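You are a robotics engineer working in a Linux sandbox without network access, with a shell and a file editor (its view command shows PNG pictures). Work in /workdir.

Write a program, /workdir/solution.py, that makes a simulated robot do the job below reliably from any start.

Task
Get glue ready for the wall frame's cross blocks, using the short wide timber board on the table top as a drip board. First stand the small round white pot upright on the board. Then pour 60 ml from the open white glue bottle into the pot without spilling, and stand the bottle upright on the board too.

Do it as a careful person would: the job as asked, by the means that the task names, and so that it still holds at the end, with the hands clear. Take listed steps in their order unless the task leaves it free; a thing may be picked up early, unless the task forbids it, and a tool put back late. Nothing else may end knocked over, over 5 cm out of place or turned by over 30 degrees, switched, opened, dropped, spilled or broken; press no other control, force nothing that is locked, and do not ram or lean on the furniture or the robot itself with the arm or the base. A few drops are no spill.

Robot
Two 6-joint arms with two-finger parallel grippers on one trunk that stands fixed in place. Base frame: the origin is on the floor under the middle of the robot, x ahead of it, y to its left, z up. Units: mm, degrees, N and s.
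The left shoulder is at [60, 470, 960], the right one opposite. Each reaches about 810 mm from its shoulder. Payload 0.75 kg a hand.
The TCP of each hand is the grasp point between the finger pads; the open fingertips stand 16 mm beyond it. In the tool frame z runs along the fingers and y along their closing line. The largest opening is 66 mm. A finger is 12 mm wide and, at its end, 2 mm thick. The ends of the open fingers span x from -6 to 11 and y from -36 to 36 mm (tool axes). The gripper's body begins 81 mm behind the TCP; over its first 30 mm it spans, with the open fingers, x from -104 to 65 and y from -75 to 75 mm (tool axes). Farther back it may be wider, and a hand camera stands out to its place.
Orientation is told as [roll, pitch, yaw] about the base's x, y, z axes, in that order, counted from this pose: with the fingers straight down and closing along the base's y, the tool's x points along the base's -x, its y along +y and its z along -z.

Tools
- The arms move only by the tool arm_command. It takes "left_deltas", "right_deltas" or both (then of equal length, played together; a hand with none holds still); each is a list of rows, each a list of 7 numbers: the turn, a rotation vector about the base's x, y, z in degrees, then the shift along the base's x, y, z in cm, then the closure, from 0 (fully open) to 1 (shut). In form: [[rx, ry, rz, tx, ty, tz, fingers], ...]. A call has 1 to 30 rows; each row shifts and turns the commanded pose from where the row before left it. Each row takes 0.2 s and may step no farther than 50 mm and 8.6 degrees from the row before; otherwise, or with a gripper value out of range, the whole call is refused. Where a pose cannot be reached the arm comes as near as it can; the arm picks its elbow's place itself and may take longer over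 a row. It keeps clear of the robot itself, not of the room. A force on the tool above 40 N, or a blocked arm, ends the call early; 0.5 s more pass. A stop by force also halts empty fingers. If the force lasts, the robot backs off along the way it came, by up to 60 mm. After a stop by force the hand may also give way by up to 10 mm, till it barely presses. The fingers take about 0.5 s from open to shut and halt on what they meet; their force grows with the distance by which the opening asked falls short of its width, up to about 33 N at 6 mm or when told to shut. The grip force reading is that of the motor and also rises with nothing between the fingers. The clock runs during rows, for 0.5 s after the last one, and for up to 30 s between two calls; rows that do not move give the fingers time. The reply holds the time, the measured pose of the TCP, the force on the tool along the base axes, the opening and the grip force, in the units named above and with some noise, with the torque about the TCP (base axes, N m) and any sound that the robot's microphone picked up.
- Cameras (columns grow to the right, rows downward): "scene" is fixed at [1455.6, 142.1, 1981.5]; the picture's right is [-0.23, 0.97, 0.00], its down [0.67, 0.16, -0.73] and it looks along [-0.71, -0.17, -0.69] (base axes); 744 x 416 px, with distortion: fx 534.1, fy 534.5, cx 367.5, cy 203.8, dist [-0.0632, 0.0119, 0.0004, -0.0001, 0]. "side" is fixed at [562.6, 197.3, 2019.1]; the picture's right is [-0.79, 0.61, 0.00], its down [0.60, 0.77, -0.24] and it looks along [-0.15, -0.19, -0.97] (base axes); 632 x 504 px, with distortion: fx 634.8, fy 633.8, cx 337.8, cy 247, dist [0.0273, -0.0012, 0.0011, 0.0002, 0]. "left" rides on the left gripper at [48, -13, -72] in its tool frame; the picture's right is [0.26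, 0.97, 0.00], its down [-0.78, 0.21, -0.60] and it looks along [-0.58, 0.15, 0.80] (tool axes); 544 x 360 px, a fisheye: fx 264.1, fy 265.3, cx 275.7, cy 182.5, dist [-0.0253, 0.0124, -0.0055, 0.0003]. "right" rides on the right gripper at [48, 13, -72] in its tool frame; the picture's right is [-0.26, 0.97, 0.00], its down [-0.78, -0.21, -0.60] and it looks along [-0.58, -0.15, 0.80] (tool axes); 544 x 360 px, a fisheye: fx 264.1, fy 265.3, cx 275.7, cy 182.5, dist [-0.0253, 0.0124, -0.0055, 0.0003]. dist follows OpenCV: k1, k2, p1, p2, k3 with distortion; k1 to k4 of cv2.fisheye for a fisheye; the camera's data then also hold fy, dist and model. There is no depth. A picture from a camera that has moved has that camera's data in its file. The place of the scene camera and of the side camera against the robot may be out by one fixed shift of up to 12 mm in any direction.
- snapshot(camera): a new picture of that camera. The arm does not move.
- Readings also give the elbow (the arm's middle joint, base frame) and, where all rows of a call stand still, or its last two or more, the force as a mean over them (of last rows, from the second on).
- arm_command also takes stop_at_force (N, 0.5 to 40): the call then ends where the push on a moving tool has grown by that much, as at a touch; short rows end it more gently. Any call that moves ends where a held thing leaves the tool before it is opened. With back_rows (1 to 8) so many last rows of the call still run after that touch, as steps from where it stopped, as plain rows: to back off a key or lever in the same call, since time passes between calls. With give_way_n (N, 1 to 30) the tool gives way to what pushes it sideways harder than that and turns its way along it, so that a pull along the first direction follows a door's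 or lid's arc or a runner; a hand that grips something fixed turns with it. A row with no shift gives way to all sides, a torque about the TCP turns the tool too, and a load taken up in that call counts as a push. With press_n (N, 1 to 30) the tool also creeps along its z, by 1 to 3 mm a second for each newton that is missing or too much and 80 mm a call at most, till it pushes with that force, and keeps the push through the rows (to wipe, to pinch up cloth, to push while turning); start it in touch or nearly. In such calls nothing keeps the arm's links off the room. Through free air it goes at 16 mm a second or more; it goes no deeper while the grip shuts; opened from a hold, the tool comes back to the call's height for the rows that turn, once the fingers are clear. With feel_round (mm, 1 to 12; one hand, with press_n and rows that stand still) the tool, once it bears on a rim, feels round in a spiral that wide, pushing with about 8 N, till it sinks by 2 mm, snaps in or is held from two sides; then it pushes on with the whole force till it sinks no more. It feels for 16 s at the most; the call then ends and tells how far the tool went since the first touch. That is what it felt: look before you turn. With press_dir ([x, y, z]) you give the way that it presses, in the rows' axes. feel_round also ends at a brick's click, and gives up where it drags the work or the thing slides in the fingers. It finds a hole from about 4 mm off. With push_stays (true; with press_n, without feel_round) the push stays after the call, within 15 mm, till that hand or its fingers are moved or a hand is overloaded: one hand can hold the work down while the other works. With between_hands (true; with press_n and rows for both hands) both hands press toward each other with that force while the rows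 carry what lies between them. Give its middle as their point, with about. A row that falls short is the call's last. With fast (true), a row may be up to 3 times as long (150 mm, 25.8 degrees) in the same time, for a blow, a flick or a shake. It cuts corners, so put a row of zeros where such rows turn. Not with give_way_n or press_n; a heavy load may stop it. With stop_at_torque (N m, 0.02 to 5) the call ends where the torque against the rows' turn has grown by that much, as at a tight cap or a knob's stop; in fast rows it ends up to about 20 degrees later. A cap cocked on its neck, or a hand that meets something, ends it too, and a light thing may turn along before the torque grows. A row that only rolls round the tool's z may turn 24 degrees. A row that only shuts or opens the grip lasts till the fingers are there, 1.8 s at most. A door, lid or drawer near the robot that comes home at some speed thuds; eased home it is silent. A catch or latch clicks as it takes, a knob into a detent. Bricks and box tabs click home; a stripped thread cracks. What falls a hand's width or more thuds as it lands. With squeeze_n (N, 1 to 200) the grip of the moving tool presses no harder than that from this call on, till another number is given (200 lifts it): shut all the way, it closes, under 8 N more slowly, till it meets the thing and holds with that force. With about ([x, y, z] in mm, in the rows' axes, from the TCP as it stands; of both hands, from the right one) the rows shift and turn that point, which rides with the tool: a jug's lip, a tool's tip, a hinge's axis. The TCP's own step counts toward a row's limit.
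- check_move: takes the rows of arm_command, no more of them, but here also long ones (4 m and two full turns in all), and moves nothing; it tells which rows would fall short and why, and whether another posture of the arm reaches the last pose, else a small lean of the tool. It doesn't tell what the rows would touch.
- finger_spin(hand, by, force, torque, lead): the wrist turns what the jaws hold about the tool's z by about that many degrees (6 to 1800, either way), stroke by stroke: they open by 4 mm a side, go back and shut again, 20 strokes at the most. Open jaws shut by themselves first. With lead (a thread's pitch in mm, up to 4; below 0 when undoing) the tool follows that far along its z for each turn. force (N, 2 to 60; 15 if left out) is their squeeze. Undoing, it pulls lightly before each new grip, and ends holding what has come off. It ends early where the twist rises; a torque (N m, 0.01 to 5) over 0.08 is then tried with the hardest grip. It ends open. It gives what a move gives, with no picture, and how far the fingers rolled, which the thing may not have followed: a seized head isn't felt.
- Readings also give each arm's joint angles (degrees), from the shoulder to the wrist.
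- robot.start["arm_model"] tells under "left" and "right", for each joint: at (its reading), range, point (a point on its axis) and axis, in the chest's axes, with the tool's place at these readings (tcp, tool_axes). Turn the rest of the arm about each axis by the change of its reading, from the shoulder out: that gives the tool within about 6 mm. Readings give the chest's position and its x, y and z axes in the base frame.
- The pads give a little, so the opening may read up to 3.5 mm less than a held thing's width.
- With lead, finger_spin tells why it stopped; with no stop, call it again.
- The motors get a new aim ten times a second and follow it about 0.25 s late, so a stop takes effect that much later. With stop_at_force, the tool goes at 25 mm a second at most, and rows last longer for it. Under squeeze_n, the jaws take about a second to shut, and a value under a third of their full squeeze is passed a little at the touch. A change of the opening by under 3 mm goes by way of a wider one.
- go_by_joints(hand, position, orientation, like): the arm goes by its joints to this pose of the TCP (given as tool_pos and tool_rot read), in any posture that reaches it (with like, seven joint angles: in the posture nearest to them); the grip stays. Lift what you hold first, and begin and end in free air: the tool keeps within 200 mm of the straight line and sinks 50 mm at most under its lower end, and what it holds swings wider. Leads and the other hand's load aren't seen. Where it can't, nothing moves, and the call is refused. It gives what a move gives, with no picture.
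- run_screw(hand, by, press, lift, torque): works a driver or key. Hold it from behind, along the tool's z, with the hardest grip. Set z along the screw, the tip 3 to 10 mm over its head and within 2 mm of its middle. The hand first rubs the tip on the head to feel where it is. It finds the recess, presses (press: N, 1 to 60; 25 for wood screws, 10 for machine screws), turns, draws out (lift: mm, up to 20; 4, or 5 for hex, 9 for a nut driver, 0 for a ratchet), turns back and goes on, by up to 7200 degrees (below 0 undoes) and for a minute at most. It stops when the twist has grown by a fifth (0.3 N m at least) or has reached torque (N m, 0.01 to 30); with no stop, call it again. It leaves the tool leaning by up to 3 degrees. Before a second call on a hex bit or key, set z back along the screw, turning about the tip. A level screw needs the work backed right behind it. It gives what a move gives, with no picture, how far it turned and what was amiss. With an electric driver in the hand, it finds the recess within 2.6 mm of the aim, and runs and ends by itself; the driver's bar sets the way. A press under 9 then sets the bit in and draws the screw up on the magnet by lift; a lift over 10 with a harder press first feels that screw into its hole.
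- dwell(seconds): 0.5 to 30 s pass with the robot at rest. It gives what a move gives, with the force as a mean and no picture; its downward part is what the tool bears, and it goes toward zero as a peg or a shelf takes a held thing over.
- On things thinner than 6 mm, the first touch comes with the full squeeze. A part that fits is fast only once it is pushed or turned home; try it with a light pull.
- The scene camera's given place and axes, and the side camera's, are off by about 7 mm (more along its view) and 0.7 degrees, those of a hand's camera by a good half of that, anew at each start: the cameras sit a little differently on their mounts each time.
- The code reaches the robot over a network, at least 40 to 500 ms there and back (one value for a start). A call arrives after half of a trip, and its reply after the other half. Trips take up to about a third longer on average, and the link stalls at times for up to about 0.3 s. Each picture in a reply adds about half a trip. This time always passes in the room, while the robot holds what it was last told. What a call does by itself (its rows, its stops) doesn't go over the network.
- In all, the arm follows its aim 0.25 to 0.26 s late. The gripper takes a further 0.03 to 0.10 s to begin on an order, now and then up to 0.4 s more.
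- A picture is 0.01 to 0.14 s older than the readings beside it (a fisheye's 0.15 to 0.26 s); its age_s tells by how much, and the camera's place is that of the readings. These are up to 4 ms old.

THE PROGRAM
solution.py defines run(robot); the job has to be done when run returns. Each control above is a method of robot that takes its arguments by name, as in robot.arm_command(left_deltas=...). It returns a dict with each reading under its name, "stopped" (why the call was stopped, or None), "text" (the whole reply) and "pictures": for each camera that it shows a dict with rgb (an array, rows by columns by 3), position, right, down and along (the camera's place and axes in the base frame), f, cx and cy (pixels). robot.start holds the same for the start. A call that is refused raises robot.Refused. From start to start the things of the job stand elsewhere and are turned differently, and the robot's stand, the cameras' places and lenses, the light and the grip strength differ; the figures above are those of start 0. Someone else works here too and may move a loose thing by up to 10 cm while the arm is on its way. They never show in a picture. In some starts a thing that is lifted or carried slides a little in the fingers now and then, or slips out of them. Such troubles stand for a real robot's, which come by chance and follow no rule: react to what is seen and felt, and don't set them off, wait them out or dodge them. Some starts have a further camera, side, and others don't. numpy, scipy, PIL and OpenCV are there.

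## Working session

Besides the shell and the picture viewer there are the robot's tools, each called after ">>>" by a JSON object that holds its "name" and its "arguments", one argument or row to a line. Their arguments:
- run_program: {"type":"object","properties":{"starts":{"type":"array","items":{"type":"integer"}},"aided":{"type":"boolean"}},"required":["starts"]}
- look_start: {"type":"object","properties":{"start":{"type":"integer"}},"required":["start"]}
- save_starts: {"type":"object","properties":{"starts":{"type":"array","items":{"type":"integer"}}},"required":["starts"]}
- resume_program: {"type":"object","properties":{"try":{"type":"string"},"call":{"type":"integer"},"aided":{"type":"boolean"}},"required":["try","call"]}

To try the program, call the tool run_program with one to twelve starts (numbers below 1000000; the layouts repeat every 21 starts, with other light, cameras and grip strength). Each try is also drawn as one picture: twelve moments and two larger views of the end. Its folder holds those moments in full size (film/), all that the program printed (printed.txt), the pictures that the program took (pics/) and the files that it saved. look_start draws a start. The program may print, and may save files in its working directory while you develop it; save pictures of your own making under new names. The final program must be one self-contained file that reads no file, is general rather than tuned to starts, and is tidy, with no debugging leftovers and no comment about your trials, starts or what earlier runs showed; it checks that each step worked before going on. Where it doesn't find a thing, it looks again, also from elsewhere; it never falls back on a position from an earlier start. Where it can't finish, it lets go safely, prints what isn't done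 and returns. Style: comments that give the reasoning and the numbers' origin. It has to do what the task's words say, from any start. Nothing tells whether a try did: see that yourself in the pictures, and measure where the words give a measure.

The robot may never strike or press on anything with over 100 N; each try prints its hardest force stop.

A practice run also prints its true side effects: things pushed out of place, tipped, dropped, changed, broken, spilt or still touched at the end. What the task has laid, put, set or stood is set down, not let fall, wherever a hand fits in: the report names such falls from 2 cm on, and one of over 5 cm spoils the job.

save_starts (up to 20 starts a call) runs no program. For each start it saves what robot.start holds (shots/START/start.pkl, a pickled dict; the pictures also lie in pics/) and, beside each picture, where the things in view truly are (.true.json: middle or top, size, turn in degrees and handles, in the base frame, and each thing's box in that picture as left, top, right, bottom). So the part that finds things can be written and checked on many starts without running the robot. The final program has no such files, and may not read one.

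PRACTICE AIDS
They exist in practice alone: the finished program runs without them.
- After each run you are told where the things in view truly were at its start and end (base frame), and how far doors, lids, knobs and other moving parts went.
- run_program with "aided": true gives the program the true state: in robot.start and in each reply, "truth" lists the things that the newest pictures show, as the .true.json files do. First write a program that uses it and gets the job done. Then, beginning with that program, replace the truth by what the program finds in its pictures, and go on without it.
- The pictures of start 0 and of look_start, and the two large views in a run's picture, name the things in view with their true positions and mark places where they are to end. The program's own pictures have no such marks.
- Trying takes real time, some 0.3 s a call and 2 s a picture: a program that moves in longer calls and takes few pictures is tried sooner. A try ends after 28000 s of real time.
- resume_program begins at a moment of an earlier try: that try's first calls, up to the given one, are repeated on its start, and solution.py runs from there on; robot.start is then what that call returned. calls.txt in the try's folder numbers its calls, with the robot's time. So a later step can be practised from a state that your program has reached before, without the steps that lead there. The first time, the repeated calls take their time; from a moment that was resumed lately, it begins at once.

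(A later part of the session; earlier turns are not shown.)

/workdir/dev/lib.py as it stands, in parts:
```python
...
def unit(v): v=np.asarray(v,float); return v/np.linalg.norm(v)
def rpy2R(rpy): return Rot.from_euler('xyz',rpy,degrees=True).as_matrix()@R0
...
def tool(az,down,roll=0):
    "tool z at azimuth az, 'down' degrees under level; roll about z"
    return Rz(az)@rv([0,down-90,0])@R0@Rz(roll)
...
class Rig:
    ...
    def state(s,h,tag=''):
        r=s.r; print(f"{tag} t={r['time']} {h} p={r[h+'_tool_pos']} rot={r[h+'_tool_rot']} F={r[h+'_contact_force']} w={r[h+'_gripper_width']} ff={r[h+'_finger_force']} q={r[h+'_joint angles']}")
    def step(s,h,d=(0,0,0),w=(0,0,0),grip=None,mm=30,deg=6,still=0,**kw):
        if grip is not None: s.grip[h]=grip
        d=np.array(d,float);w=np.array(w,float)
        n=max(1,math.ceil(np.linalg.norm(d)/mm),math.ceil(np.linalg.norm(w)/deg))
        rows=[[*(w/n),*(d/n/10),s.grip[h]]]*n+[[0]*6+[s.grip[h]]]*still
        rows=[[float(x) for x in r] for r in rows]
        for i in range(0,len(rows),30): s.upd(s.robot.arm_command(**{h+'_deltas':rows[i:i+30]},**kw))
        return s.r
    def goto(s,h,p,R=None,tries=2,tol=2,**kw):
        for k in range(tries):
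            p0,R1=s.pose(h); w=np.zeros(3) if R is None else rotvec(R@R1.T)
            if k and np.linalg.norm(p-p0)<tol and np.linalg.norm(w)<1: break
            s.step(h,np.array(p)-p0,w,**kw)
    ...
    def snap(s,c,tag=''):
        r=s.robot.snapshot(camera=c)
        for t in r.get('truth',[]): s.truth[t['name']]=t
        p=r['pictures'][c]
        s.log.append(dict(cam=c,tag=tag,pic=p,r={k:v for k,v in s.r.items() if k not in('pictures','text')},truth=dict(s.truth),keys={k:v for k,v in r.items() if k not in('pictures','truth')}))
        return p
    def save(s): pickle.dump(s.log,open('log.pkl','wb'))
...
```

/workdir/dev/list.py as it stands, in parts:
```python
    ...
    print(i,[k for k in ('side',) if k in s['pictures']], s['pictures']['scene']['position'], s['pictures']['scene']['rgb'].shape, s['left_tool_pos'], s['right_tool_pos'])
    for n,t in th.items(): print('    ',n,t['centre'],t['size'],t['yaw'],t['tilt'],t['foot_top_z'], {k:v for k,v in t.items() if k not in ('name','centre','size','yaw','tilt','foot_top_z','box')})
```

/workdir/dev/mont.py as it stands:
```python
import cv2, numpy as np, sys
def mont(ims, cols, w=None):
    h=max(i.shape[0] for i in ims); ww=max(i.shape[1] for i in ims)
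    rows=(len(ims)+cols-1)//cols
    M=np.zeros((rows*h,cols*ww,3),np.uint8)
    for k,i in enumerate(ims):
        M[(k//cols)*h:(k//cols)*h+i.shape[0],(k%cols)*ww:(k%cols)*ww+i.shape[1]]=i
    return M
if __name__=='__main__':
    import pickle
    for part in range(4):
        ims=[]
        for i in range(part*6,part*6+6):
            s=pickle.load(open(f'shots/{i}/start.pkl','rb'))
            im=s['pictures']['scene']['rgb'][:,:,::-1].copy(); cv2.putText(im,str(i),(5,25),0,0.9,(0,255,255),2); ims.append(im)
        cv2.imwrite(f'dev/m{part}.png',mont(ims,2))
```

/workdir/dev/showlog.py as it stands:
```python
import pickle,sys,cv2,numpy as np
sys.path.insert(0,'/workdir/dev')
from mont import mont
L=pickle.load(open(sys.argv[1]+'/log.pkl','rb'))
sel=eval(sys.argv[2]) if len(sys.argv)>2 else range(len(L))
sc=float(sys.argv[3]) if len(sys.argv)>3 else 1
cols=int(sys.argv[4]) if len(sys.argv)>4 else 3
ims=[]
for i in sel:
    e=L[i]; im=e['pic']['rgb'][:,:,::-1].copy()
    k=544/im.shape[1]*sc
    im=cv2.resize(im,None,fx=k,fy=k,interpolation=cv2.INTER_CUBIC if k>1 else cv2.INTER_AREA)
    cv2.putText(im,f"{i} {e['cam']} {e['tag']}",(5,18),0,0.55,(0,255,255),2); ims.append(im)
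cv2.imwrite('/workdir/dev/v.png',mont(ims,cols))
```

```bash
cd /workdir; sed -e "s/'name': //g; s/'size': \[[^]]*\], //g; s/'centre': //g; s/'//g; s/foot_top_z/z/g; s/\.0\([],]\)/\1/g" runs/005_start3/printed.txt | cut -c1-190; python3 dev/showlog.py runs/005_start3 "[0,2,4,5,6,9,11,12,13,15,16,17,18,19,20]" 0.8 4
```

```text
 t=2.8 right p=[471.9, -382.2, 1045.4] rot=[0.6, -35.2, 17.3] F=[0.8, 0.4, 6.3] w=40.1 ff=0.1 q=[9.7, -8.9, 0, 109.8, 7.1, 44.5, -11.4]
 t=6.3 right p=[514.7, -368.3, 983.8] rot=[0.1, -35.1, 17.3] F=[-13, -4, -1.5] w=40.1 ff=0.0 q=[11, 2.5, 0, 109, 6.6, 33.7, -10.7]
 t=9.4 right p=[546.1, -358.9, 936.6] rot=[0.1, -35, 17.2] F=[-12.9, -1.5, 1] w=40.1 ff=0.0 q=[11.6, 11.8, 0, 106.2, 7.1, 27.3, -11]
 t=11.6 right p=[548, -357.9, 938.1] rot=[-0.2, -35.3, 17.2] F=[-9.7, -2.7, 1.2] w=4.0 ff=29.1 q=[11.8, 12, 0, 105.8, 6.5, 27.2, -10.3]
{glue pot, [536, -316, 923], yaw: -25, tilt: 1, z: [900, 947]}
 t=13.7 right p=[549.1, -357.4, 979.6] rot=[0, -33.4, 17.3] F=[0.3, -0.4, -9.2] w=4.1 ff=29.6 q=[11.8, 9.7, 0, 99.7, 4.9, 37.4, -8.5]
{glue pot, [537, -317, 964], yaw: -25, tilt: 2, z: [940, 989]}
 t=18.6 right p=[519.3, -110.5, 1001.8] rot=[0.1, -35.5, 30.1] F=[-2.5, -2.6, 2.6] w=4.0 ff=29.2 q=[40, 23.1, 0, 76.1, -7.9, 45.9, 13.5]
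{glue pot, [498, -70, 988], yaw: -13, tilt: 2, z: [964, 1013]}
 t=20.8 right p=[518.9, -111.8, 974.5] rot=[-0.2, -35.1, 30.3] F=[3.2, 2.2, 8.6] w=4.0 ff=28.8 q=[40, 24.2, 0, 79.5, -8.6, 41.9, 14.3]
{glue pot, [497, -70, 962], yaw: -12, tilt: 2, z: [938, 986]}
{glue pot, [496, -72, 961], yaw: -13, tilt: 0, z: [938, 983]}
 t=29.5 right p=[440.7, -159.2, 1029.6] rot=[0.7, 63.3, -160] F=[10.4, 11.8, -2.5] w=66.2 ff=0.2 q=[49.9, 0.8, 0, 116.9, -85.1, 27.2, -81]
 t=33.1 left p=[504.9, 200.1, 1112] rot=[-1.4, 68.2, 170.9] F=[10.1, -11.5, 2.9] w=65.7 ff=0.0 q=[43.2, 1.4, 0, 102.5, -71.8, 34.7, -97.5]
 t=42.6 left p=[504.5, 202.1, 1112.1] rot=[3.4, -68, -11] F=[6.6, -3.3, -1.5] w=65.7 ff=0.0 q=[43.1, 1.2, 0, 102.7, -71.4, 34.9, 81.4]
 t=46.4 left p=[490.1, 206.1, 992.8] rot=[0, -69.9, -8] F=[-1, 3.9, 4.4] w=65.7 ff=0.1 q=[44.2, 8.9, 0, 119.3, -109.7, 36.1, 128]
{glue bottle, [591, 192, 984], yaw: -28, tilt: 0, z: [900, 1068]}
 t=49.5 left p=[531.9, 200.6, 994.5] rot=[0, -70, -8] F=[-12.3, 6.9, 1] w=65.7 ff=0.0 q=[40.4, 14.1, 0, 111.2, -109.6, 32.2, 125]
{glue bottle, [591, 192, 984], yaw: -28, tilt: 0, z: [900, 1068]}
 t=51.8 left p=[594.2, 190.7, 994.8] rot=[-0.3, -70.1, -7.8] F=[-13.1, 6.9, 0.9] w=65.7 ff=0.1 q=[36, 22.7, 0, 97.4, -105.5, 27.1, 117.5]
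{glue bottle, [591, 192, 984], yaw: -28, tilt: 0, z: [900, 1068]}
 t=53.9 left p=[595.5, 189.7, 995.9] rot=[0.2, -70.1, -8.4] F=[-7.4, 4.1, 2.9] w=43.2 ff=29.3 q=[35.9, 22.9, 0, 96.9, -105.2, 26.9, 117]
{glue bottle, [590, 198, 985], yaw: -23, tilt: 4, z: [899, 1071]}
 t=56.3 left p=[599.9, 186.7, 1035.5] rot=[3, -67.5, -11.3] F=[1.5, -0.8, -10.4] w=43.2 ff=28.8 q=[35.8, 20.5, 0, 90.7, -81.7, 25.8, 90.9]
{glue bottle, [595, 195, 1026], yaw: -23, tilt: 3, z: [940, 1111]}
 t=59.5 left p=[533.9, -0.5, 1074.3] rot=[-3.4, -71.7, -21.2] F=[-10.7, 16.7, -3.9] w=43.2 ff=29.2 q=[52.4, 29.4, 0, 71.3, -70.9, 27.8, 79]
0 0.12106471280963069 {glue bottle, [532, 8, 1064], yaw: -39, tilt: 6, z: [977, 1152]} {glue pot, [496, -72, 961], yaw: -13, tilt: 0, z: [938, 983]}
 t=62.6 left p=[534.4, -14.4, 1047.6] rot=[52.9, -55, -83.7] F=[-10.2, 15.5, -1.6] w=43.2 ff=28.7 q=[52.9, 32.9, 0, 69.3, -69.3, 27.5, 47.9]
30 28.09371874958791 {glue bottle, [534, -1, 1040], yaw: -50, tilt: 23, z: [950, 1129]} {glue pot, [496, -72, 961], yaw: -13, tilt: 0, z: [938, 983]}
 t=65.1 left p=[532.2, -26, 1038] rot=[62.1, -41.6, -96.4] F=[-11.5, 18.6, -2.6] w=43.2 ff=29.0 q=[53.8, 35, 0, 67.2, -69.1, 28.1, 32.3]
45 42.09860829640871 {glue bottle, [534, -11, 1032], yaw: -53, tilt: 38, z: [946, 1119]} {glue pot, [496, -72, 961], yaw: -13, tilt: 0, z: [938, 983]}
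 t=67.1 left p=[533.2, -27.1, 1035.2] rot=[64.5, -37.5, -99.1] F=[-8, 15.3, -0.3] w=43.2 ff=28.9 q=[54, 35.6, 0, 67, -71.2, 28.5, 29.8]
50 46.74656326505954 {glue bottle, [536, -11, 1030], yaw: -53, tilt: 43, z: [946, 1114]} {glue pot, [496, -72, 961], yaw: -13, tilt: 0, z: [938, 983]}
 t=69.2 left p=[534.7, -27.3, 1034.7] rot=[66.7, -32.9, -102] F=[0.9, -3.2, 3.6] w=43.2 ff=28.4 q=[53.9, 35.8, 0, 67.2, -73.1, 28.3, 26.4]
55 51.381475618791576 {glue bottle, [538, -11, 1029], yaw: -54, tilt: 47, z: [948, 1111]} {glue pot, [496, -72, 961], yaw: -13, tilt: 0, z: [938, 983]}
 t=71.2 left p=[540, -21.3, 1023.2] rot=[67.6, -28, -104.1] F=[1.3, -1.5, 3.2] w=43.2 ff=29.4 q=[53.1, 36.1, 0, 68.7, -75.8, 27.2, 24.1]
60 56.00132224158831 {glue bottle, [543, -5, 1018], yaw: -54, tilt: 52, z: [940, 1097]} {glue pot, [496, -72, 961], yaw: -13, tilt: 0, z: [938, 983]}
 t=73.8 left p=[540.9, -19.5, 1016.2] rot=[67.9, -23.8, -105.6] F=[1.3, -3.5, 2.6] w=43.2 ff=28.3 q=[52.9, 36.5, 0, 69.1, -76.2, 27, 20.3]
65 60.603821171155296 {glue bottle, [545, -3, 1012], yaw: -54, tilt: 56, z: [937, 1087]} {glue pot, [496, -72, 961], yaw: -13, tilt: 0, z: [938, 983]}
 t=75.8 left p=[545.3, -17.8, 1011.2] rot=[68.8, -18.5, -108.2] F=[-0.5, -2.1, 3.2] w=43.2 ff=28.4 q=[52.3, 36.9, 0, 69.4, -77.6, 26, 15.8]
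70 65.1863781152691 {glue bottle, [549, -1, 1008], yaw: -54, tilt: 61, z: [938, 1079]} {glue pot, [496, -72, 961], yaw: -13, tilt: 0, z: [938, 983]}
 t=77.9 left p=[547.4, -17.4, 1004.8] rot=[69.1, -14, -110] F=[0.2, -2, 3.5] w=42.4 ff=26.9 q=[52.1, 37.5, 0, 69.6, -78.6, 25.6, 12.3]
75 69.7460214223511 {glue bottle, [551, 1, 1003], yaw: -53, tilt: 64, z: [936, 1070]} {glue pot, [496, -72, 961], yaw: -13, tilt: 0, z: [938, 983]}
 t=80.0 left p=[549.6, -15.6, 999.6] rot=[69.8, -9.7, -111.7] F=[1.2, -3.4, 2] w=42.3 ff=26.7 q=[51.8, 37.9, 0, 70.2, -81.4, 25.2, 10.5]
80 74.27932244579168 {glue bottle, [554, 3, 997], yaw: -53, tilt: 69, z: [935, 1060]} {glue pot, [496, -72, 961], yaw: -13, tilt: 0, z: [938, 983]}
 t=82.0 left p=[551.5, -14.4, 997.8] rot=[69.6, -4, -113.5] F=[-11.9, 16, 0] w=42.3 ff=27.3 q=[51.6, 38.1, 0, 69.8, -80.2, 25.2, 3.2]
85 78.78229739749295 {glue bottle, [556, 4, 998], yaw: -52, tilt: 74, z: [941, 1055]} {glue pot, [496, -72, 961], yaw: -13, tilt: 0, z: [938, 983]}
 t=84.5 left p=[553.5, -15.6, 1004] rot=[69.7, -4.4, -113.3] F=[-10.9, 15.2, -0.2] w=42.3 ff=27.2 q=[51.5, 38.2, 0, 68.5, -77.8, 25.5, 1]
85 78.78229739749295 {glue bottle, [558, 2, 1004], yaw: -52, tilt: 73, z: [947, 1062]} {glue pot, [496, -72, 961], yaw: -13, tilt: 0, z: [938, 983]}
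 t=87.1 left p=[554, -15.5, 1004.3] rot=[69.7, -4.5, -113.1] F=[-10, 13.1, -1.4] w=42.3 ff=27.1 q=[51.5, 38.2, 0, 68.4, -77.7, 25.6, 1.1]
85 78.78229739749295 {glue bottle, [559, 2, 1005], yaw: -52, tilt: 73, z: [947, 1062]} {glue pot, [496, -72, 961], yaw: -13, tilt: 0, z: [938, 983]}
 t=89.8 left p=[554.2, -16, 1005.4] rot=[70.1, -5.1, -113] F=[4, -6.5, 1] w=42.3 ff=27.4 q=[51.5, 38.3, 0, 68.3, -78.5, 25.6, 2.4]
85 78.78229739749295 {glue bottle, [559, 2, 1005], yaw: -52, tilt: 73, z: [947, 1063]} {glue pot, [496, -72, 961], yaw: -13, tilt: 0, z: [938, 983]}
 t=92.7 left p=[546.2, -17.6, 995.1] rot=[67.9, -17.5, -107.5] F=[10.1, -12, -5.3] w=42.3 ff=27.3 q=[52.4, 38.3, 0, 69.5, -78.4, 26.5, 16.7]
70 65.1863781152691 {glue bottle, [550, 1, 993], yaw: -52, tilt: 60, z: [921, 1064]} {glue pot, [496, -72, 961], yaw: -13, tilt: 0, z: [938, 983]}
 t=95.4 left p=[533.8, -28.2, 1018.3] rot=[63.8, -35.7, -97.7] F=[2.4, -0.1, -10.2] w=42.3 ff=27.4 q=[54.4, 37.4, 0, 66.6, -72.1, 30.1, 30.1]
50 46.74656326505954 {glue bottle, [535, -12, 1013], yaw: -50, tilt: 43, z: [930, 1097]} {glue pot, [495, -78, 961], yaw: -12, tilt: 0, z: [938, 983]}
 t=99.0 left p=[534.4, -8.8, 1061.9] rot=[2.2, -69.8, -24.3] F=[13.8, -21, -2.8] w=42.3 ff=27.5 q=[53.6, 32.5, 0, 67.2, -67.3, 32.3, 74.8]
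0 0.12106471280963069 {glue bottle, [531, 1, 1052], yaw: -34, tilt: 4, z: [965, 1138]} {glue pot, [495, -78, 961], yaw: -12, tilt: 0, z: [938, 983]}
 t=105.8 left p=[591.7, -50.6, 1032.1] rot=[1.5, -70.4, -26.8] F=[12.6, -18.6, 5.3] w=42.4 ff=27.0 q=[50.6, 50.7, 0, 40.2, -51.4, 31, 55.5]
{glue bottle, [589, -43, 1023], yaw: -37, tilt: 5, z: [936, 1110]}
```

View /workdir/dev/v.png

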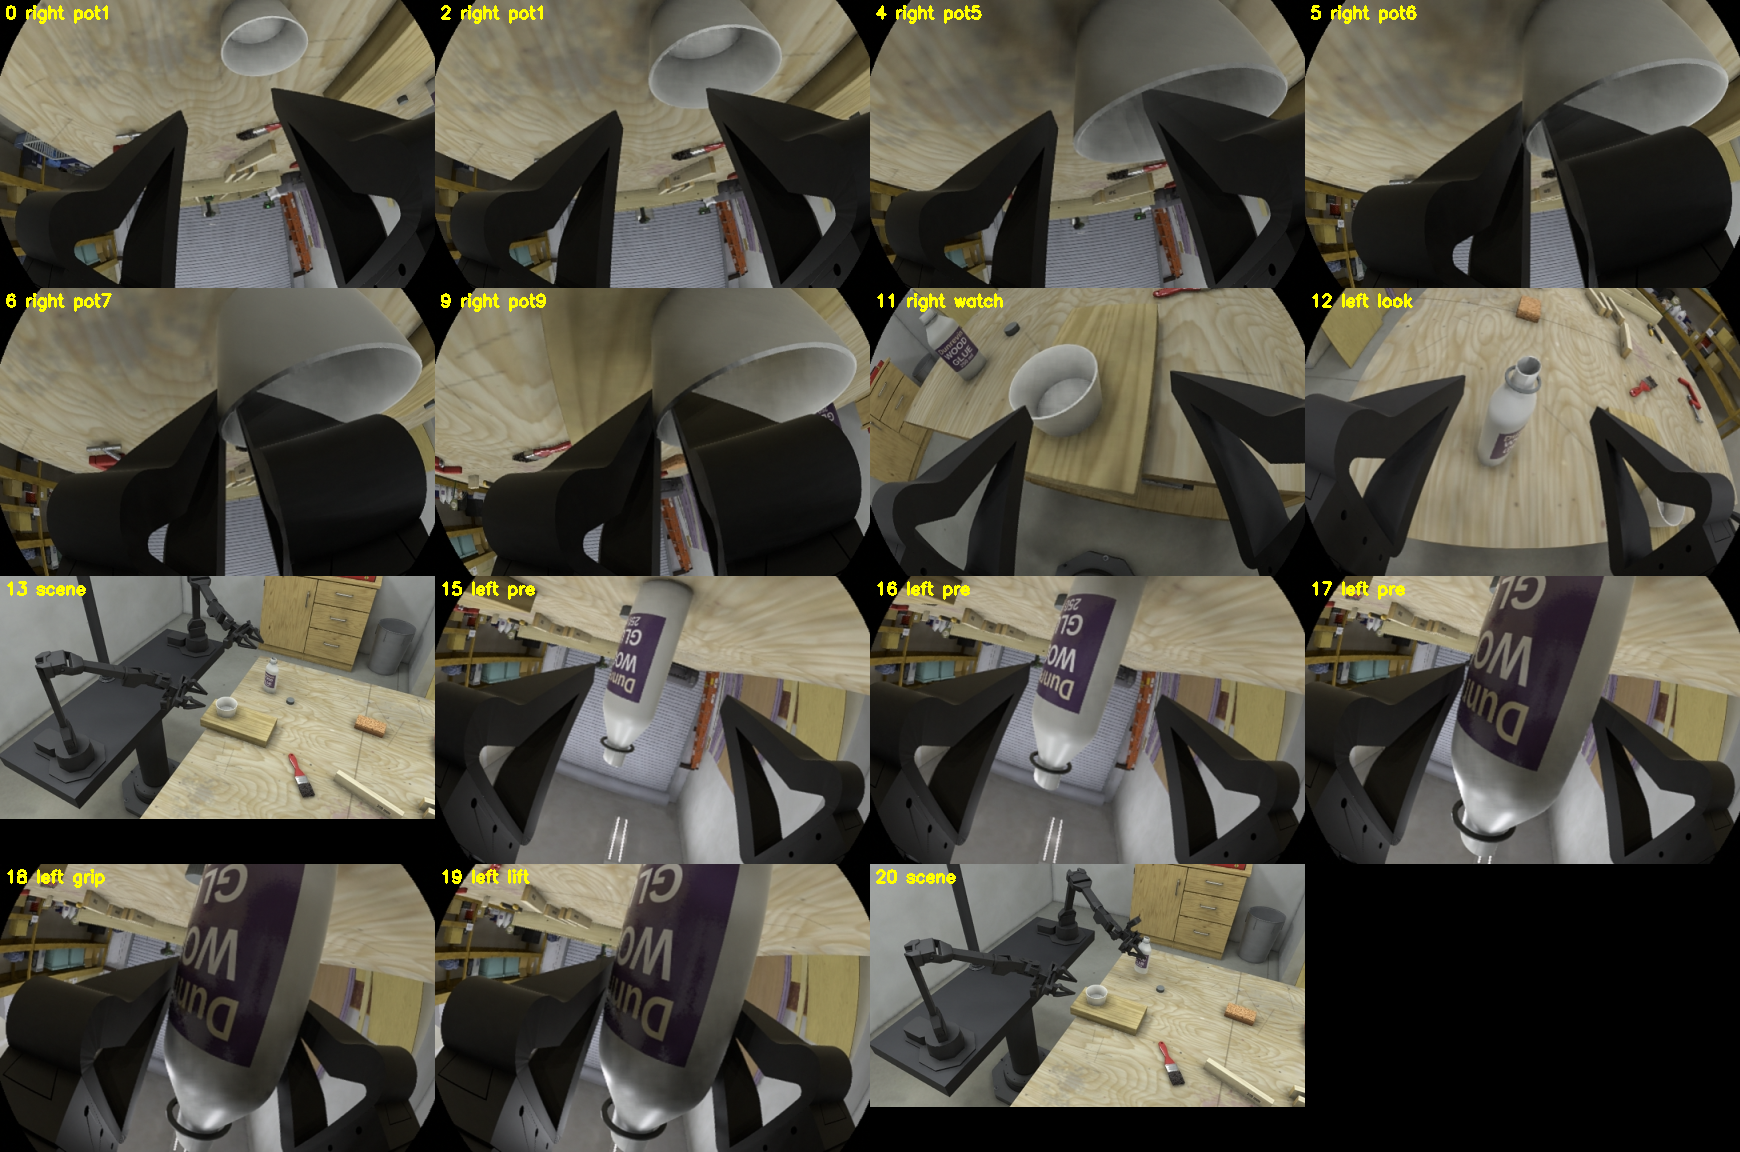

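```bash
cd /workdir; python3 -c "
import pickle
L=pickle.load(open('runs/005_start3/log.pkl','rb'))
print([(i,e['cam'],e['tag']) for i,e in enumerate(L) if i>20]); print(L[21]['keys'])"; python3 dev/showlog.py runs/005_start3 "[25,31,36,40,42,44,45,47,50,53,54,63]" 1 3
```

```text
[(21, 'right', 'roll 0'), (22, 'left', 'roll 0'), (23, 'right', 'roll 30'), (24, 'left', 'roll 30'), (25, 'right', 'roll 45'), (26, 'left', 'roll 45'), (27, 'right', 'roll 50'), (28, 'left', 'roll 50'), (29, 'right', 'roll 55'), (30, 'left', 'roll 55'), (31, 'right', 'roll 60'), (32, 'left', 'roll 60'), (33, 'scene', ''), (34, 'right', 'roll 65'), (35, 'left', 'roll 65'), (36, 'right', 'roll 70'), (37, 'left', 'roll 70'), (38, 'right', 'roll 75'), (39, 'left', 'roll 75'), (40, 'right', 'roll 80'), (41, 'left', 'roll 80'), (42, 'right', 'roll 85'), (43, 'left', 'roll 85'), (44, 'scene', ''), (45, 'right', 'roll 85'), (46, 'left', 'roll 85'), (47, 'scene', ''), (48, 'right', 'roll 85'), (49, 'left', 'roll 85'), (50, 'scene', ''), (51, 'right', 'roll 85'), (52, 'left', 'roll 85'), (53, 'scene', ''), (54, 'right', 'roll 70'), (55, 'left', 'roll 70'), (56, 'right', 'roll 50'), (57, 'left', 'roll 50'), (58, 'right', 'roll 0'), (59, 'left', 'roll 0'), (60, 'scene', ''), (61, 'scene', ''), (62, 'right', ''), (63, 'side', '')]
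{'stopped': None, 'text': 'taken', 'taken': ''}
```

View /workdir/dev/v.png

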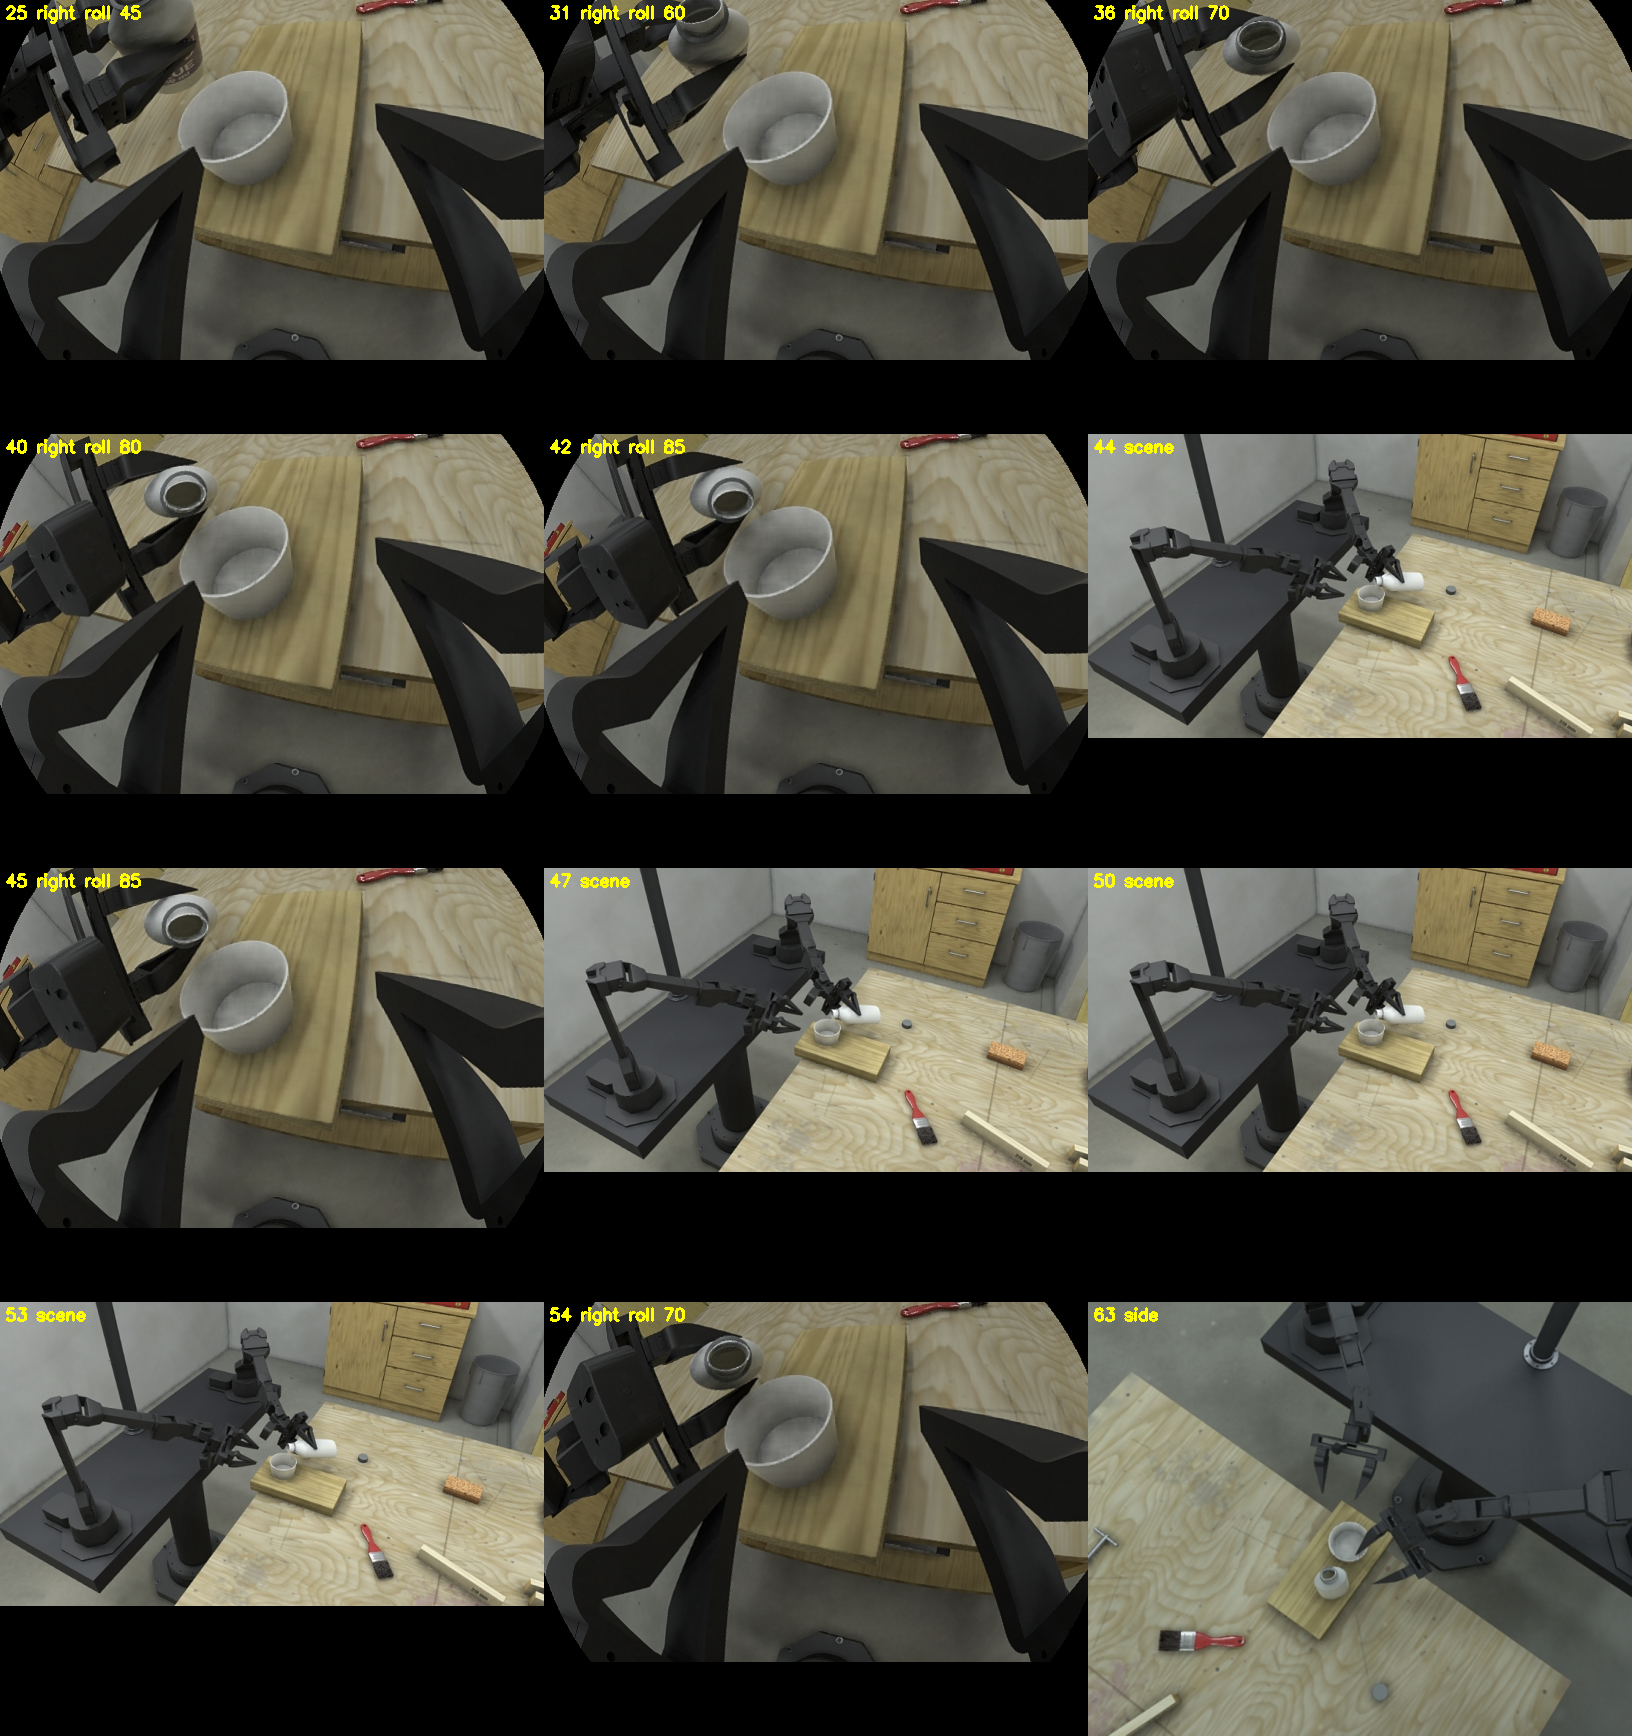

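```bash
cd /workdir; awk '$2>86 && $2<91' runs/005_start3/calls.txt; cat > solution.py <<'E'
import sys; sys.path.insert(0,'/workdir/dev')
from lib import *
def run(robot):
    g=Rig(robot); g.grip['left']=1
    try: go(g)
    finally: g.save()
def T(g,n): return np.array(g.truth[n]['centre'])
def go(g):
    h='left'
    pot=np.array([496,-72,961.])
    Rg=rpy2R([0.2, -70.1, -8.4]); mouth=Rg.T@[-5.5,8.3,73]; up=Rg.T@[0,0,1]
    g.step('right',[-10,-10,50])
    for roll in (85,88,91,94,97,100,100,100,100,103,103,103,103,106,106,106,106,106,95,85,70):
        R=tool(-25,20,roll); u=R@up; th=np.arccos(u[2]); side=unit(u*[1,1,0])
        m=np.array([pot[0],pot[1]-8,1045])-side*8
        g.goto(h,m-R@mouth,R,tries=1); g.state(h); g.snap('right',f'roll {roll} t={g.r["time"]}'); print(roll,np.degrees(th),g.truth['glue bottle'],g.truth['glue pot'])
        if roll in (97,103): g.snap('scene'); g.snap('left')
    g.snap('side')
E
cat > dev/pp.sh <<'E'
sed -e "s/'name': //g; s/'size': \[[^]]*\], //g; s/'centre': //g; s/'//g; s/foot_top_z/z/g; s/\.0\([],]\)/\1/g" $1/printed.txt | cut -c1-${2:-200}
E
```

```text
84 87.1 s arm_command
85 87.5 s snapshot
86 88.0 s snapshot
87 88.5 s snapshot
88 89.8 s arm_command
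89 90.1 s snapshot
90 90.6 s snapshot
```

>>> {"name": "resume_program", "arguments": {
  "try": "005_start3",
  "call": 88,
  "aided": true
}}

```text
start 3: the program ran to its end; ended at 128 s after 54 calls; force stops 0; side effects: glue bottle tipped; glue bottle is still touched; picture: runs/006_start3/film.png
truly, at the start (base frame, mm): glue pot middle [535.0, -322.0, 923.0], turned -22.0 degrees; dusty timber offcut middle [556.0, -82.0, 919.0], turned 1.0 degrees; glue bottle middle [591.0, 192.0, 984.0], turned -28.0 degrees
truly, at the end (base frame, mm): glue pot middle [495.0, -78.0, 961.0], turned -10.0 degrees; dusty timber offcut middle [556.0, -82.0, 919.0], turned 1.0 degrees; glue bottle middle [544.0, -10.0, 1000.0], turned -53.0 degrees; glue bottle cap middle [700.0, 150.0, 908.0], turned -90.0 degrees; paint brush middle [835.0, -213.0, 907.0], turned -55.0 degrees
truly, parts that move: clamp screw turns from 0 (shut) to 5400 (open) degrees: 0 at the start, 0 to 0 on the way, 0 at the end
tle', 'centre': [564.0, -10.0, 1051.0], 'size': [64.0, 45.0, 168.0], 'yaw': -50.0, 'tilt': 92, 'foot_top_z': [1012.0, 1091.0]} {'name': 'glue pot', 'centre': [497.0, -72.0, 961.0], 'size': [84.0, 82.0, 45.0], 'yaw': -13.0, 'tilt': 0, 'foot_top_z': [938.0, 983.0]}
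 t=120.1 left p=[560.5, -28.7, 1046.5] rot=[69.5, 14.5, -120.3] F=[-9.8, 12.0, 1.0] w=41.1 ff=24.7 q=[51.8, 39.4, 0.0, 58.2, -62.2, 28.8, -36.8]
106 97.24191350556517 {'name': 'glue bottle', 'centre': [564.0, -10.0, 1051.0], 'size': [64.0, 45.0, 168.0], 'yaw': -50.0, 'tilt': 91, 'foot_top_z': [1013.0, 1090.0]} {'name': 'glue pot', 'centre': [497.0, -72.0, 961.0], 'size': [84.0, 82.0, 45.0], 'yaw': -13.0, 'tilt': 0, 'foot_top_z': [938.0, 983.0]}
 t=121.7 left p=[560.6, -29.1, 1046.9] rot=[69.6, 14.9, -120.5] F=[0.6, -2.5, 2.9] w=41.1 ff=25.0 q=[51.8, 39.5, 0.0, 58.1, -62.4, 28.7, -37.0]
106 97.24191350556517 {'name': 'glue bottle', 'centre': [565.0, -11.0, 1052.0], 'size': [64.0, 45.0, 168.0], 'yaw': -50.0, 'tilt': 92, 'foot_top_z': [1012.0, 1091.0]} {'name': 'glue pot', 'centre': [497.0, -72.0, 961.0], 'size': [84.0, 82.0, 45.0], 'yaw': -13.0, 'tilt': 0, 'foot_top_z': [938.0, 983.0]}
 t=123.5 left p=[558.3, -25.1, 1025.2] rot=[69.6, 5.3, -116.4] F=[7.3, -8.7, 1.6] w=41.1 ff=25.4 q=[51.9, 39.5, 0.0, 61.9, -67.8, 27.8, -20.3]
95 87.67779843439534 {'name': 'glue bottle', 'centre': [561.0, -6.0, 1027.0], 'size': [64.0, 45.0, 168.0], 'yaw': -52.0, 'tilt': 83, 'foot_top_z': [981.0, 1073.0]} {'name': 'glue pot', 'centre': [497.0, -72.0, 961.0], 'size': [84.0, 82.0, 45.0], 'yaw': -13.0, 'tilt': 0, 'foot_top_z': [938.0, 983.0]}
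 t=125.2 left p=[552.3, -25.7, 1010.2] rot=[68.9, -4.2, -113.2] F=[11.7, -15.1, -2.7] w=41.1 ff=25.3 q=[52.3, 39.5, 0.0, 64.3, -70.8, 27.1, -6.3]
85 78.78229739749295 {'name': 'glue bottle', 'centre': [554.0, -7.0, 1012.0], 'size': [64.0, 45.0, 168.0], 'yaw': -54.0, 'tilt': 74, 'foot_top_z': [954.0, 1069.0]} {'name': 'glue pot', 'centre': [497.0, -72.0, 961.0], 'size': [84.0, 82.0, 45.0], 'yaw': -13.0, 'tilt': 0, 'foot_top_z': [938.0, 983.0]}
 t=127.3 left p=[542.6, -29.5, 1002.4] rot=[68.9, -18.4, -107.4] F=[14.1, -17.5, -5.9] w=41.1 ff=24.9 q=[53.6, 39.4, 0.0, 66.7, -77.7, 28.1, 16.5]
70 65.1863781152691 {'name': 'glue bottle', 'centre': [544.0, -10.0, 1000.0], 'size': [64.0, 45.0, 168.0], 'yaw': -53.0, 'tilt': 61, 'foot_top_z': [930.0, 1070.0]} {'name': 'glue pot', 'centre': [495.0, -78.0, 961.0], 'size': [84.0, 82.0, 45.0], 'yaw': -10.0, 'tilt': 0, 'foot_top_z': [938.0, 983.0]}
```

```bash
cd /workdir; sh dev/pp.sh runs/006_start3 | cut -c1-130; python3 dev/showlog.py runs/006_start3 "[0,2,3,4,5,6,7,8,10,11,12,13,17,20,23,27,29,31]" 1 3
```

```text
 t=89.7 left p=[551.9, -22.3, 1018.8] rot=[69.3, -4.3, -113.4] F=[-9.8, 15.1, -2] w=40.9 ff=25.5 q=[52, 38.3, 0, 65.2, -70.8, 26.9
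85 78.78229739749295 {glue bottle, [555, -3, 1021], yaw: -54, tilt: 74, z: [964, 1078]} {glue pot, [497, -72, 961], yaw: -13, tilt
 t=91.3 left p=[552.3, -25.2, 1027.4] rot=[70.3, -2.6, -114.2] F=[-11.1, 18, -1.8] w=40.9 ff=25.0 q=[52.2, 38.3, 0, 64, -70.7, 27.
88 81.46761950260336 {glue bottle, [555, -6, 1029], yaw: -54, tilt: 76, z: [975, 1083]} {glue pot, [497, -72, 961], yaw: -13, tilt
 t=92.8 left p=[552.4, -26.8, 1030.1] rot=[70.2, 1.4, -115.8] F=[-13.2, 17.8, -1.9] w=40.9 ff=25.5 q=[52.2, 38.4, 0, 63.2, -69.1, 
91 84.139218500789 {glue bottle, [556, -7, 1032], yaw: -54, tilt: 79, z: [982, 1083]} {glue pot, [497, -72, 961], yaw: -13, tilt: 
 t=94.4 left p=[554.3, -27.7, 1030.6] rot=[70, 3.5, -116.5] F=[-11, 16.8, -1.1] w=40.9 ff=25.0 q=[52.2, 38.8, 0, 62.2, -67.6, 27.5
94 86.7958298440724 {glue bottle, [558, -8, 1033], yaw: -53, tilt: 81, z: [985, 1081]} {glue pot, [497, -72, 961], yaw: -13, tilt:
 t=96.0 left p=[556.4, -26.6, 1035.4] rot=[69.7, 6.6, -117.2] F=[-13.6, 18.7, -2.4] w=40.9 ff=25.5 q=[52, 38.9, 0, 61.1, -65.8, 28
97 89.43605214584052 {glue bottle, [560, -7, 1039], yaw: -52, tilt: 84, z: [994, 1083]} {glue pot, [497, -72, 961], yaw: -13, tilt
 t=98.6 left p=[558.4, -26.1, 1037.3] rot=[69.7, 9.6, -118.6] F=[-14.4, 18.1, -1.2] w=40.9 ff=25.6 q=[51.8, 38.9, 0, 60.7, -64.9, 
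100 92.05832882021298 {glue bottle, [562, -7, 1042], yaw: -52, tilt: 87, z: [1001, 1082]} {glue pot, [497, -72, 961], yaw: -13, ti
 t=100.2 left p=[559, -27, 1039.4] rot=[69.8, 9.5, -118.7] F=[-13.4, 18.7, -2.1] w=40.9 ff=25.4 q=[51.7, 39, 0, 60.2, -64.4, 27.8,
100 92.05832882021298 {glue bottle, [563, -8, 1043], yaw: -52, tilt: 87, z: [1002, 1084]} {glue pot, [497, -72, 961], yaw: -13, ti
 t=101.8 left p=[559, -25.9, 1038.9] rot=[69.6, 9.2, -118.1] F=[-9.5, 14.9, -1.5] w=40.9 ff=25.0 q=[51.8, 39.1, 0, 60.1, -64.2, 28
100 92.05832882021298 {glue bottle, [562, -7, 1043], yaw: -52, tilt: 86, z: [1001, 1084]} {glue pot, [497, -72, 961], yaw: -13, ti
 t=103.4 left p=[559.4, -25.9, 1040.1] rot=[69.9, 9.4, -117.9] F=[-7.1, 8.3, 1] w=40.9 ff=25.4 q=[51.9, 39.1, 0, 60, -64.9, 28.6, 
100 92.05832882021298 {glue bottle, [563, -7, 1044], yaw: -51, tilt: 87, z: [1003, 1085]} {glue pot, [497, -72, 961], yaw: -13, ti
 t=104.9 left p=[557.5, -28.5, 1039.2] rot=[69.3, 12.2, -119.7] F=[-12.7, 17.6, -1.8] w=40.9 ff=24.8 q=[51.9, 39.1, 0, 59.8, -63.5
103 94.66092702468401 {glue bottle, [561, -10, 1044], yaw: -51, tilt: 89, z: [1006, 1082]} {glue pot, [497, -72, 961], yaw: -13, t
 t=107.4 left p=[557.9, -29.2, 1041] rot=[69.5, 12.5, -119.9] F=[-12.7, 17.1, -1.3] w=40.9 ff=25.1 q=[51.9, 39.2, 0, 59.5, -63.4, 
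103 94.66092702468401 {glue bottle, [562, -11, 1046], yaw: -51, tilt: 90, z: [1009, 1083]} {glue pot, [497, -72, 961], yaw: -13, t
 t=110.1 left p=[558.5, -29.7, 1042.6] rot=[69.9, 12, -119.6] F=[-7.6, 10, -1.5] w=40.9 ff=25.2 q=[52, 39.3, 0, 59.4, -64.1, 28.1,
103 94.66092702468401 {glue bottle, [562, -11, 1047], yaw: -51, tilt: 89, z: [1009, 1084]} {glue pot, [497, -72, 961], yaw: -13, t
 t=112.8 left p=[558.6, -29.4, 1041.7] rot=[69.6, 12.1, -119.7] F=[0.5, -3.3, 1.1] w=40.9 ff=25.2 q=[51.9, 39.3, 0, 59.3, -63.5, 2
103 94.66092702468401 {glue bottle, [562, -11, 1046], yaw: -51, tilt: 89, z: [1008, 1084]} {glue pot, [497, -72, 961], yaw: -13, t
 t=115.4 left p=[558.8, -28.1, 1042] rot=[68.8, 15.1, -120.7] F=[-13.7, 17.4, -2.8] w=40.9 ff=25.3 q=[51.9, 39.3, 0, 58.8, -61.9, 
106 97.24191350556517 {glue bottle, [563, -10, 1047], yaw: -50, tilt: 92, z: [1008, 1087]} {glue pot, [497, -72, 961], yaw: -13, t
 t=117.0 left p=[560, -28.4, 1045.6] rot=[69.2, 15.2, -120.6] F=[-12.3, 15.4, -0.8] w=41.1 ff=24.9 q=[51.9, 39.4, 0, 58.3, -62, 28
106 97.24191350556517 {glue bottle, [564, -10, 1051], yaw: -50, tilt: 92, z: [1011, 1091]} {glue pot, [497, -72, 961], yaw: -13, t
 t=118.5 left p=[560.3, -28.5, 1046] rot=[69.3, 15.2, -120.5] F=[-11.3, 13.6, -0.7] w=41.1 ff=24.9 q=[51.8, 39.4, 0, 58.2, -62, 28
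106 97.24191350556517 {glue bottle, [564, -10, 1051], yaw: -50, tilt: 92, z: [1012, 1091]} {glue pot, [497, -72, 961], yaw: -13, t
 t=120.1 left p=[560.5, -28.7, 1046.5] rot=[69.5, 14.5, -120.3] F=[-9.8, 12, 1] w=41.1 ff=24.7 q=[51.8, 39.4, 0, 58.2, -62.2, 28.8
106 97.24191350556517 {glue bottle, [564, -10, 1051], yaw: -50, tilt: 91, z: [1013, 1090]} {glue pot, [497, -72, 961], yaw: -13, t
 t=121.7 left p=[560.6, -29.1, 1046.9] rot=[69.6, 14.9, -120.5] F=[0.6, -2.5, 2.9] w=41.1 ff=25.0 q=[51.8, 39.5, 0, 58.1, -62.4, 2
106 97.24191350556517 {glue bottle, [565, -11, 1052], yaw: -50, tilt: 92, z: [1012, 1091]} {glue pot, [497, -72, 961], yaw: -13, t
 t=123.5 left p=[558.3, -25.1, 1025.2] rot=[69.6, 5.3, -116.4] F=[7.3, -8.7, 1.6] w=41.1 ff=25.4 q=[51.9, 39.5, 0, 61.9, -67.8, 27
95 87.67779843439534 {glue bottle, [561, -6, 1027], yaw: -52, tilt: 83, z: [981, 1073]} {glue pot, [497, -72, 961], yaw: -13, tilt
 t=125.2 left p=[552.3, -25.7, 1010.2] rot=[68.9, -4.2, -113.2] F=[11.7, -15.1, -2.7] w=41.1 ff=25.3 q=[52.3, 39.5, 0, 64.3, -70.8
85 78.78229739749295 {glue bottle, [554, -7, 1012], yaw: -54, tilt: 74, z: [954, 1069]} {glue pot, [497, -72, 961], yaw: -13, tilt
 t=127.3 left p=[542.6, -29.5, 1002.4] rot=[68.9, -18.4, -107.4] F=[14.1, -17.5, -5.9] w=41.1 ff=24.9 q=[53.6, 39.4, 0, 66.7, -77.
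70 65.1863781152691 {glue bottle, [544, -10, 1000], yaw: -53, tilt: 61, z: [930, 1070]} {glue pot, [495, -78, 961], yaw: -10, tilt
```

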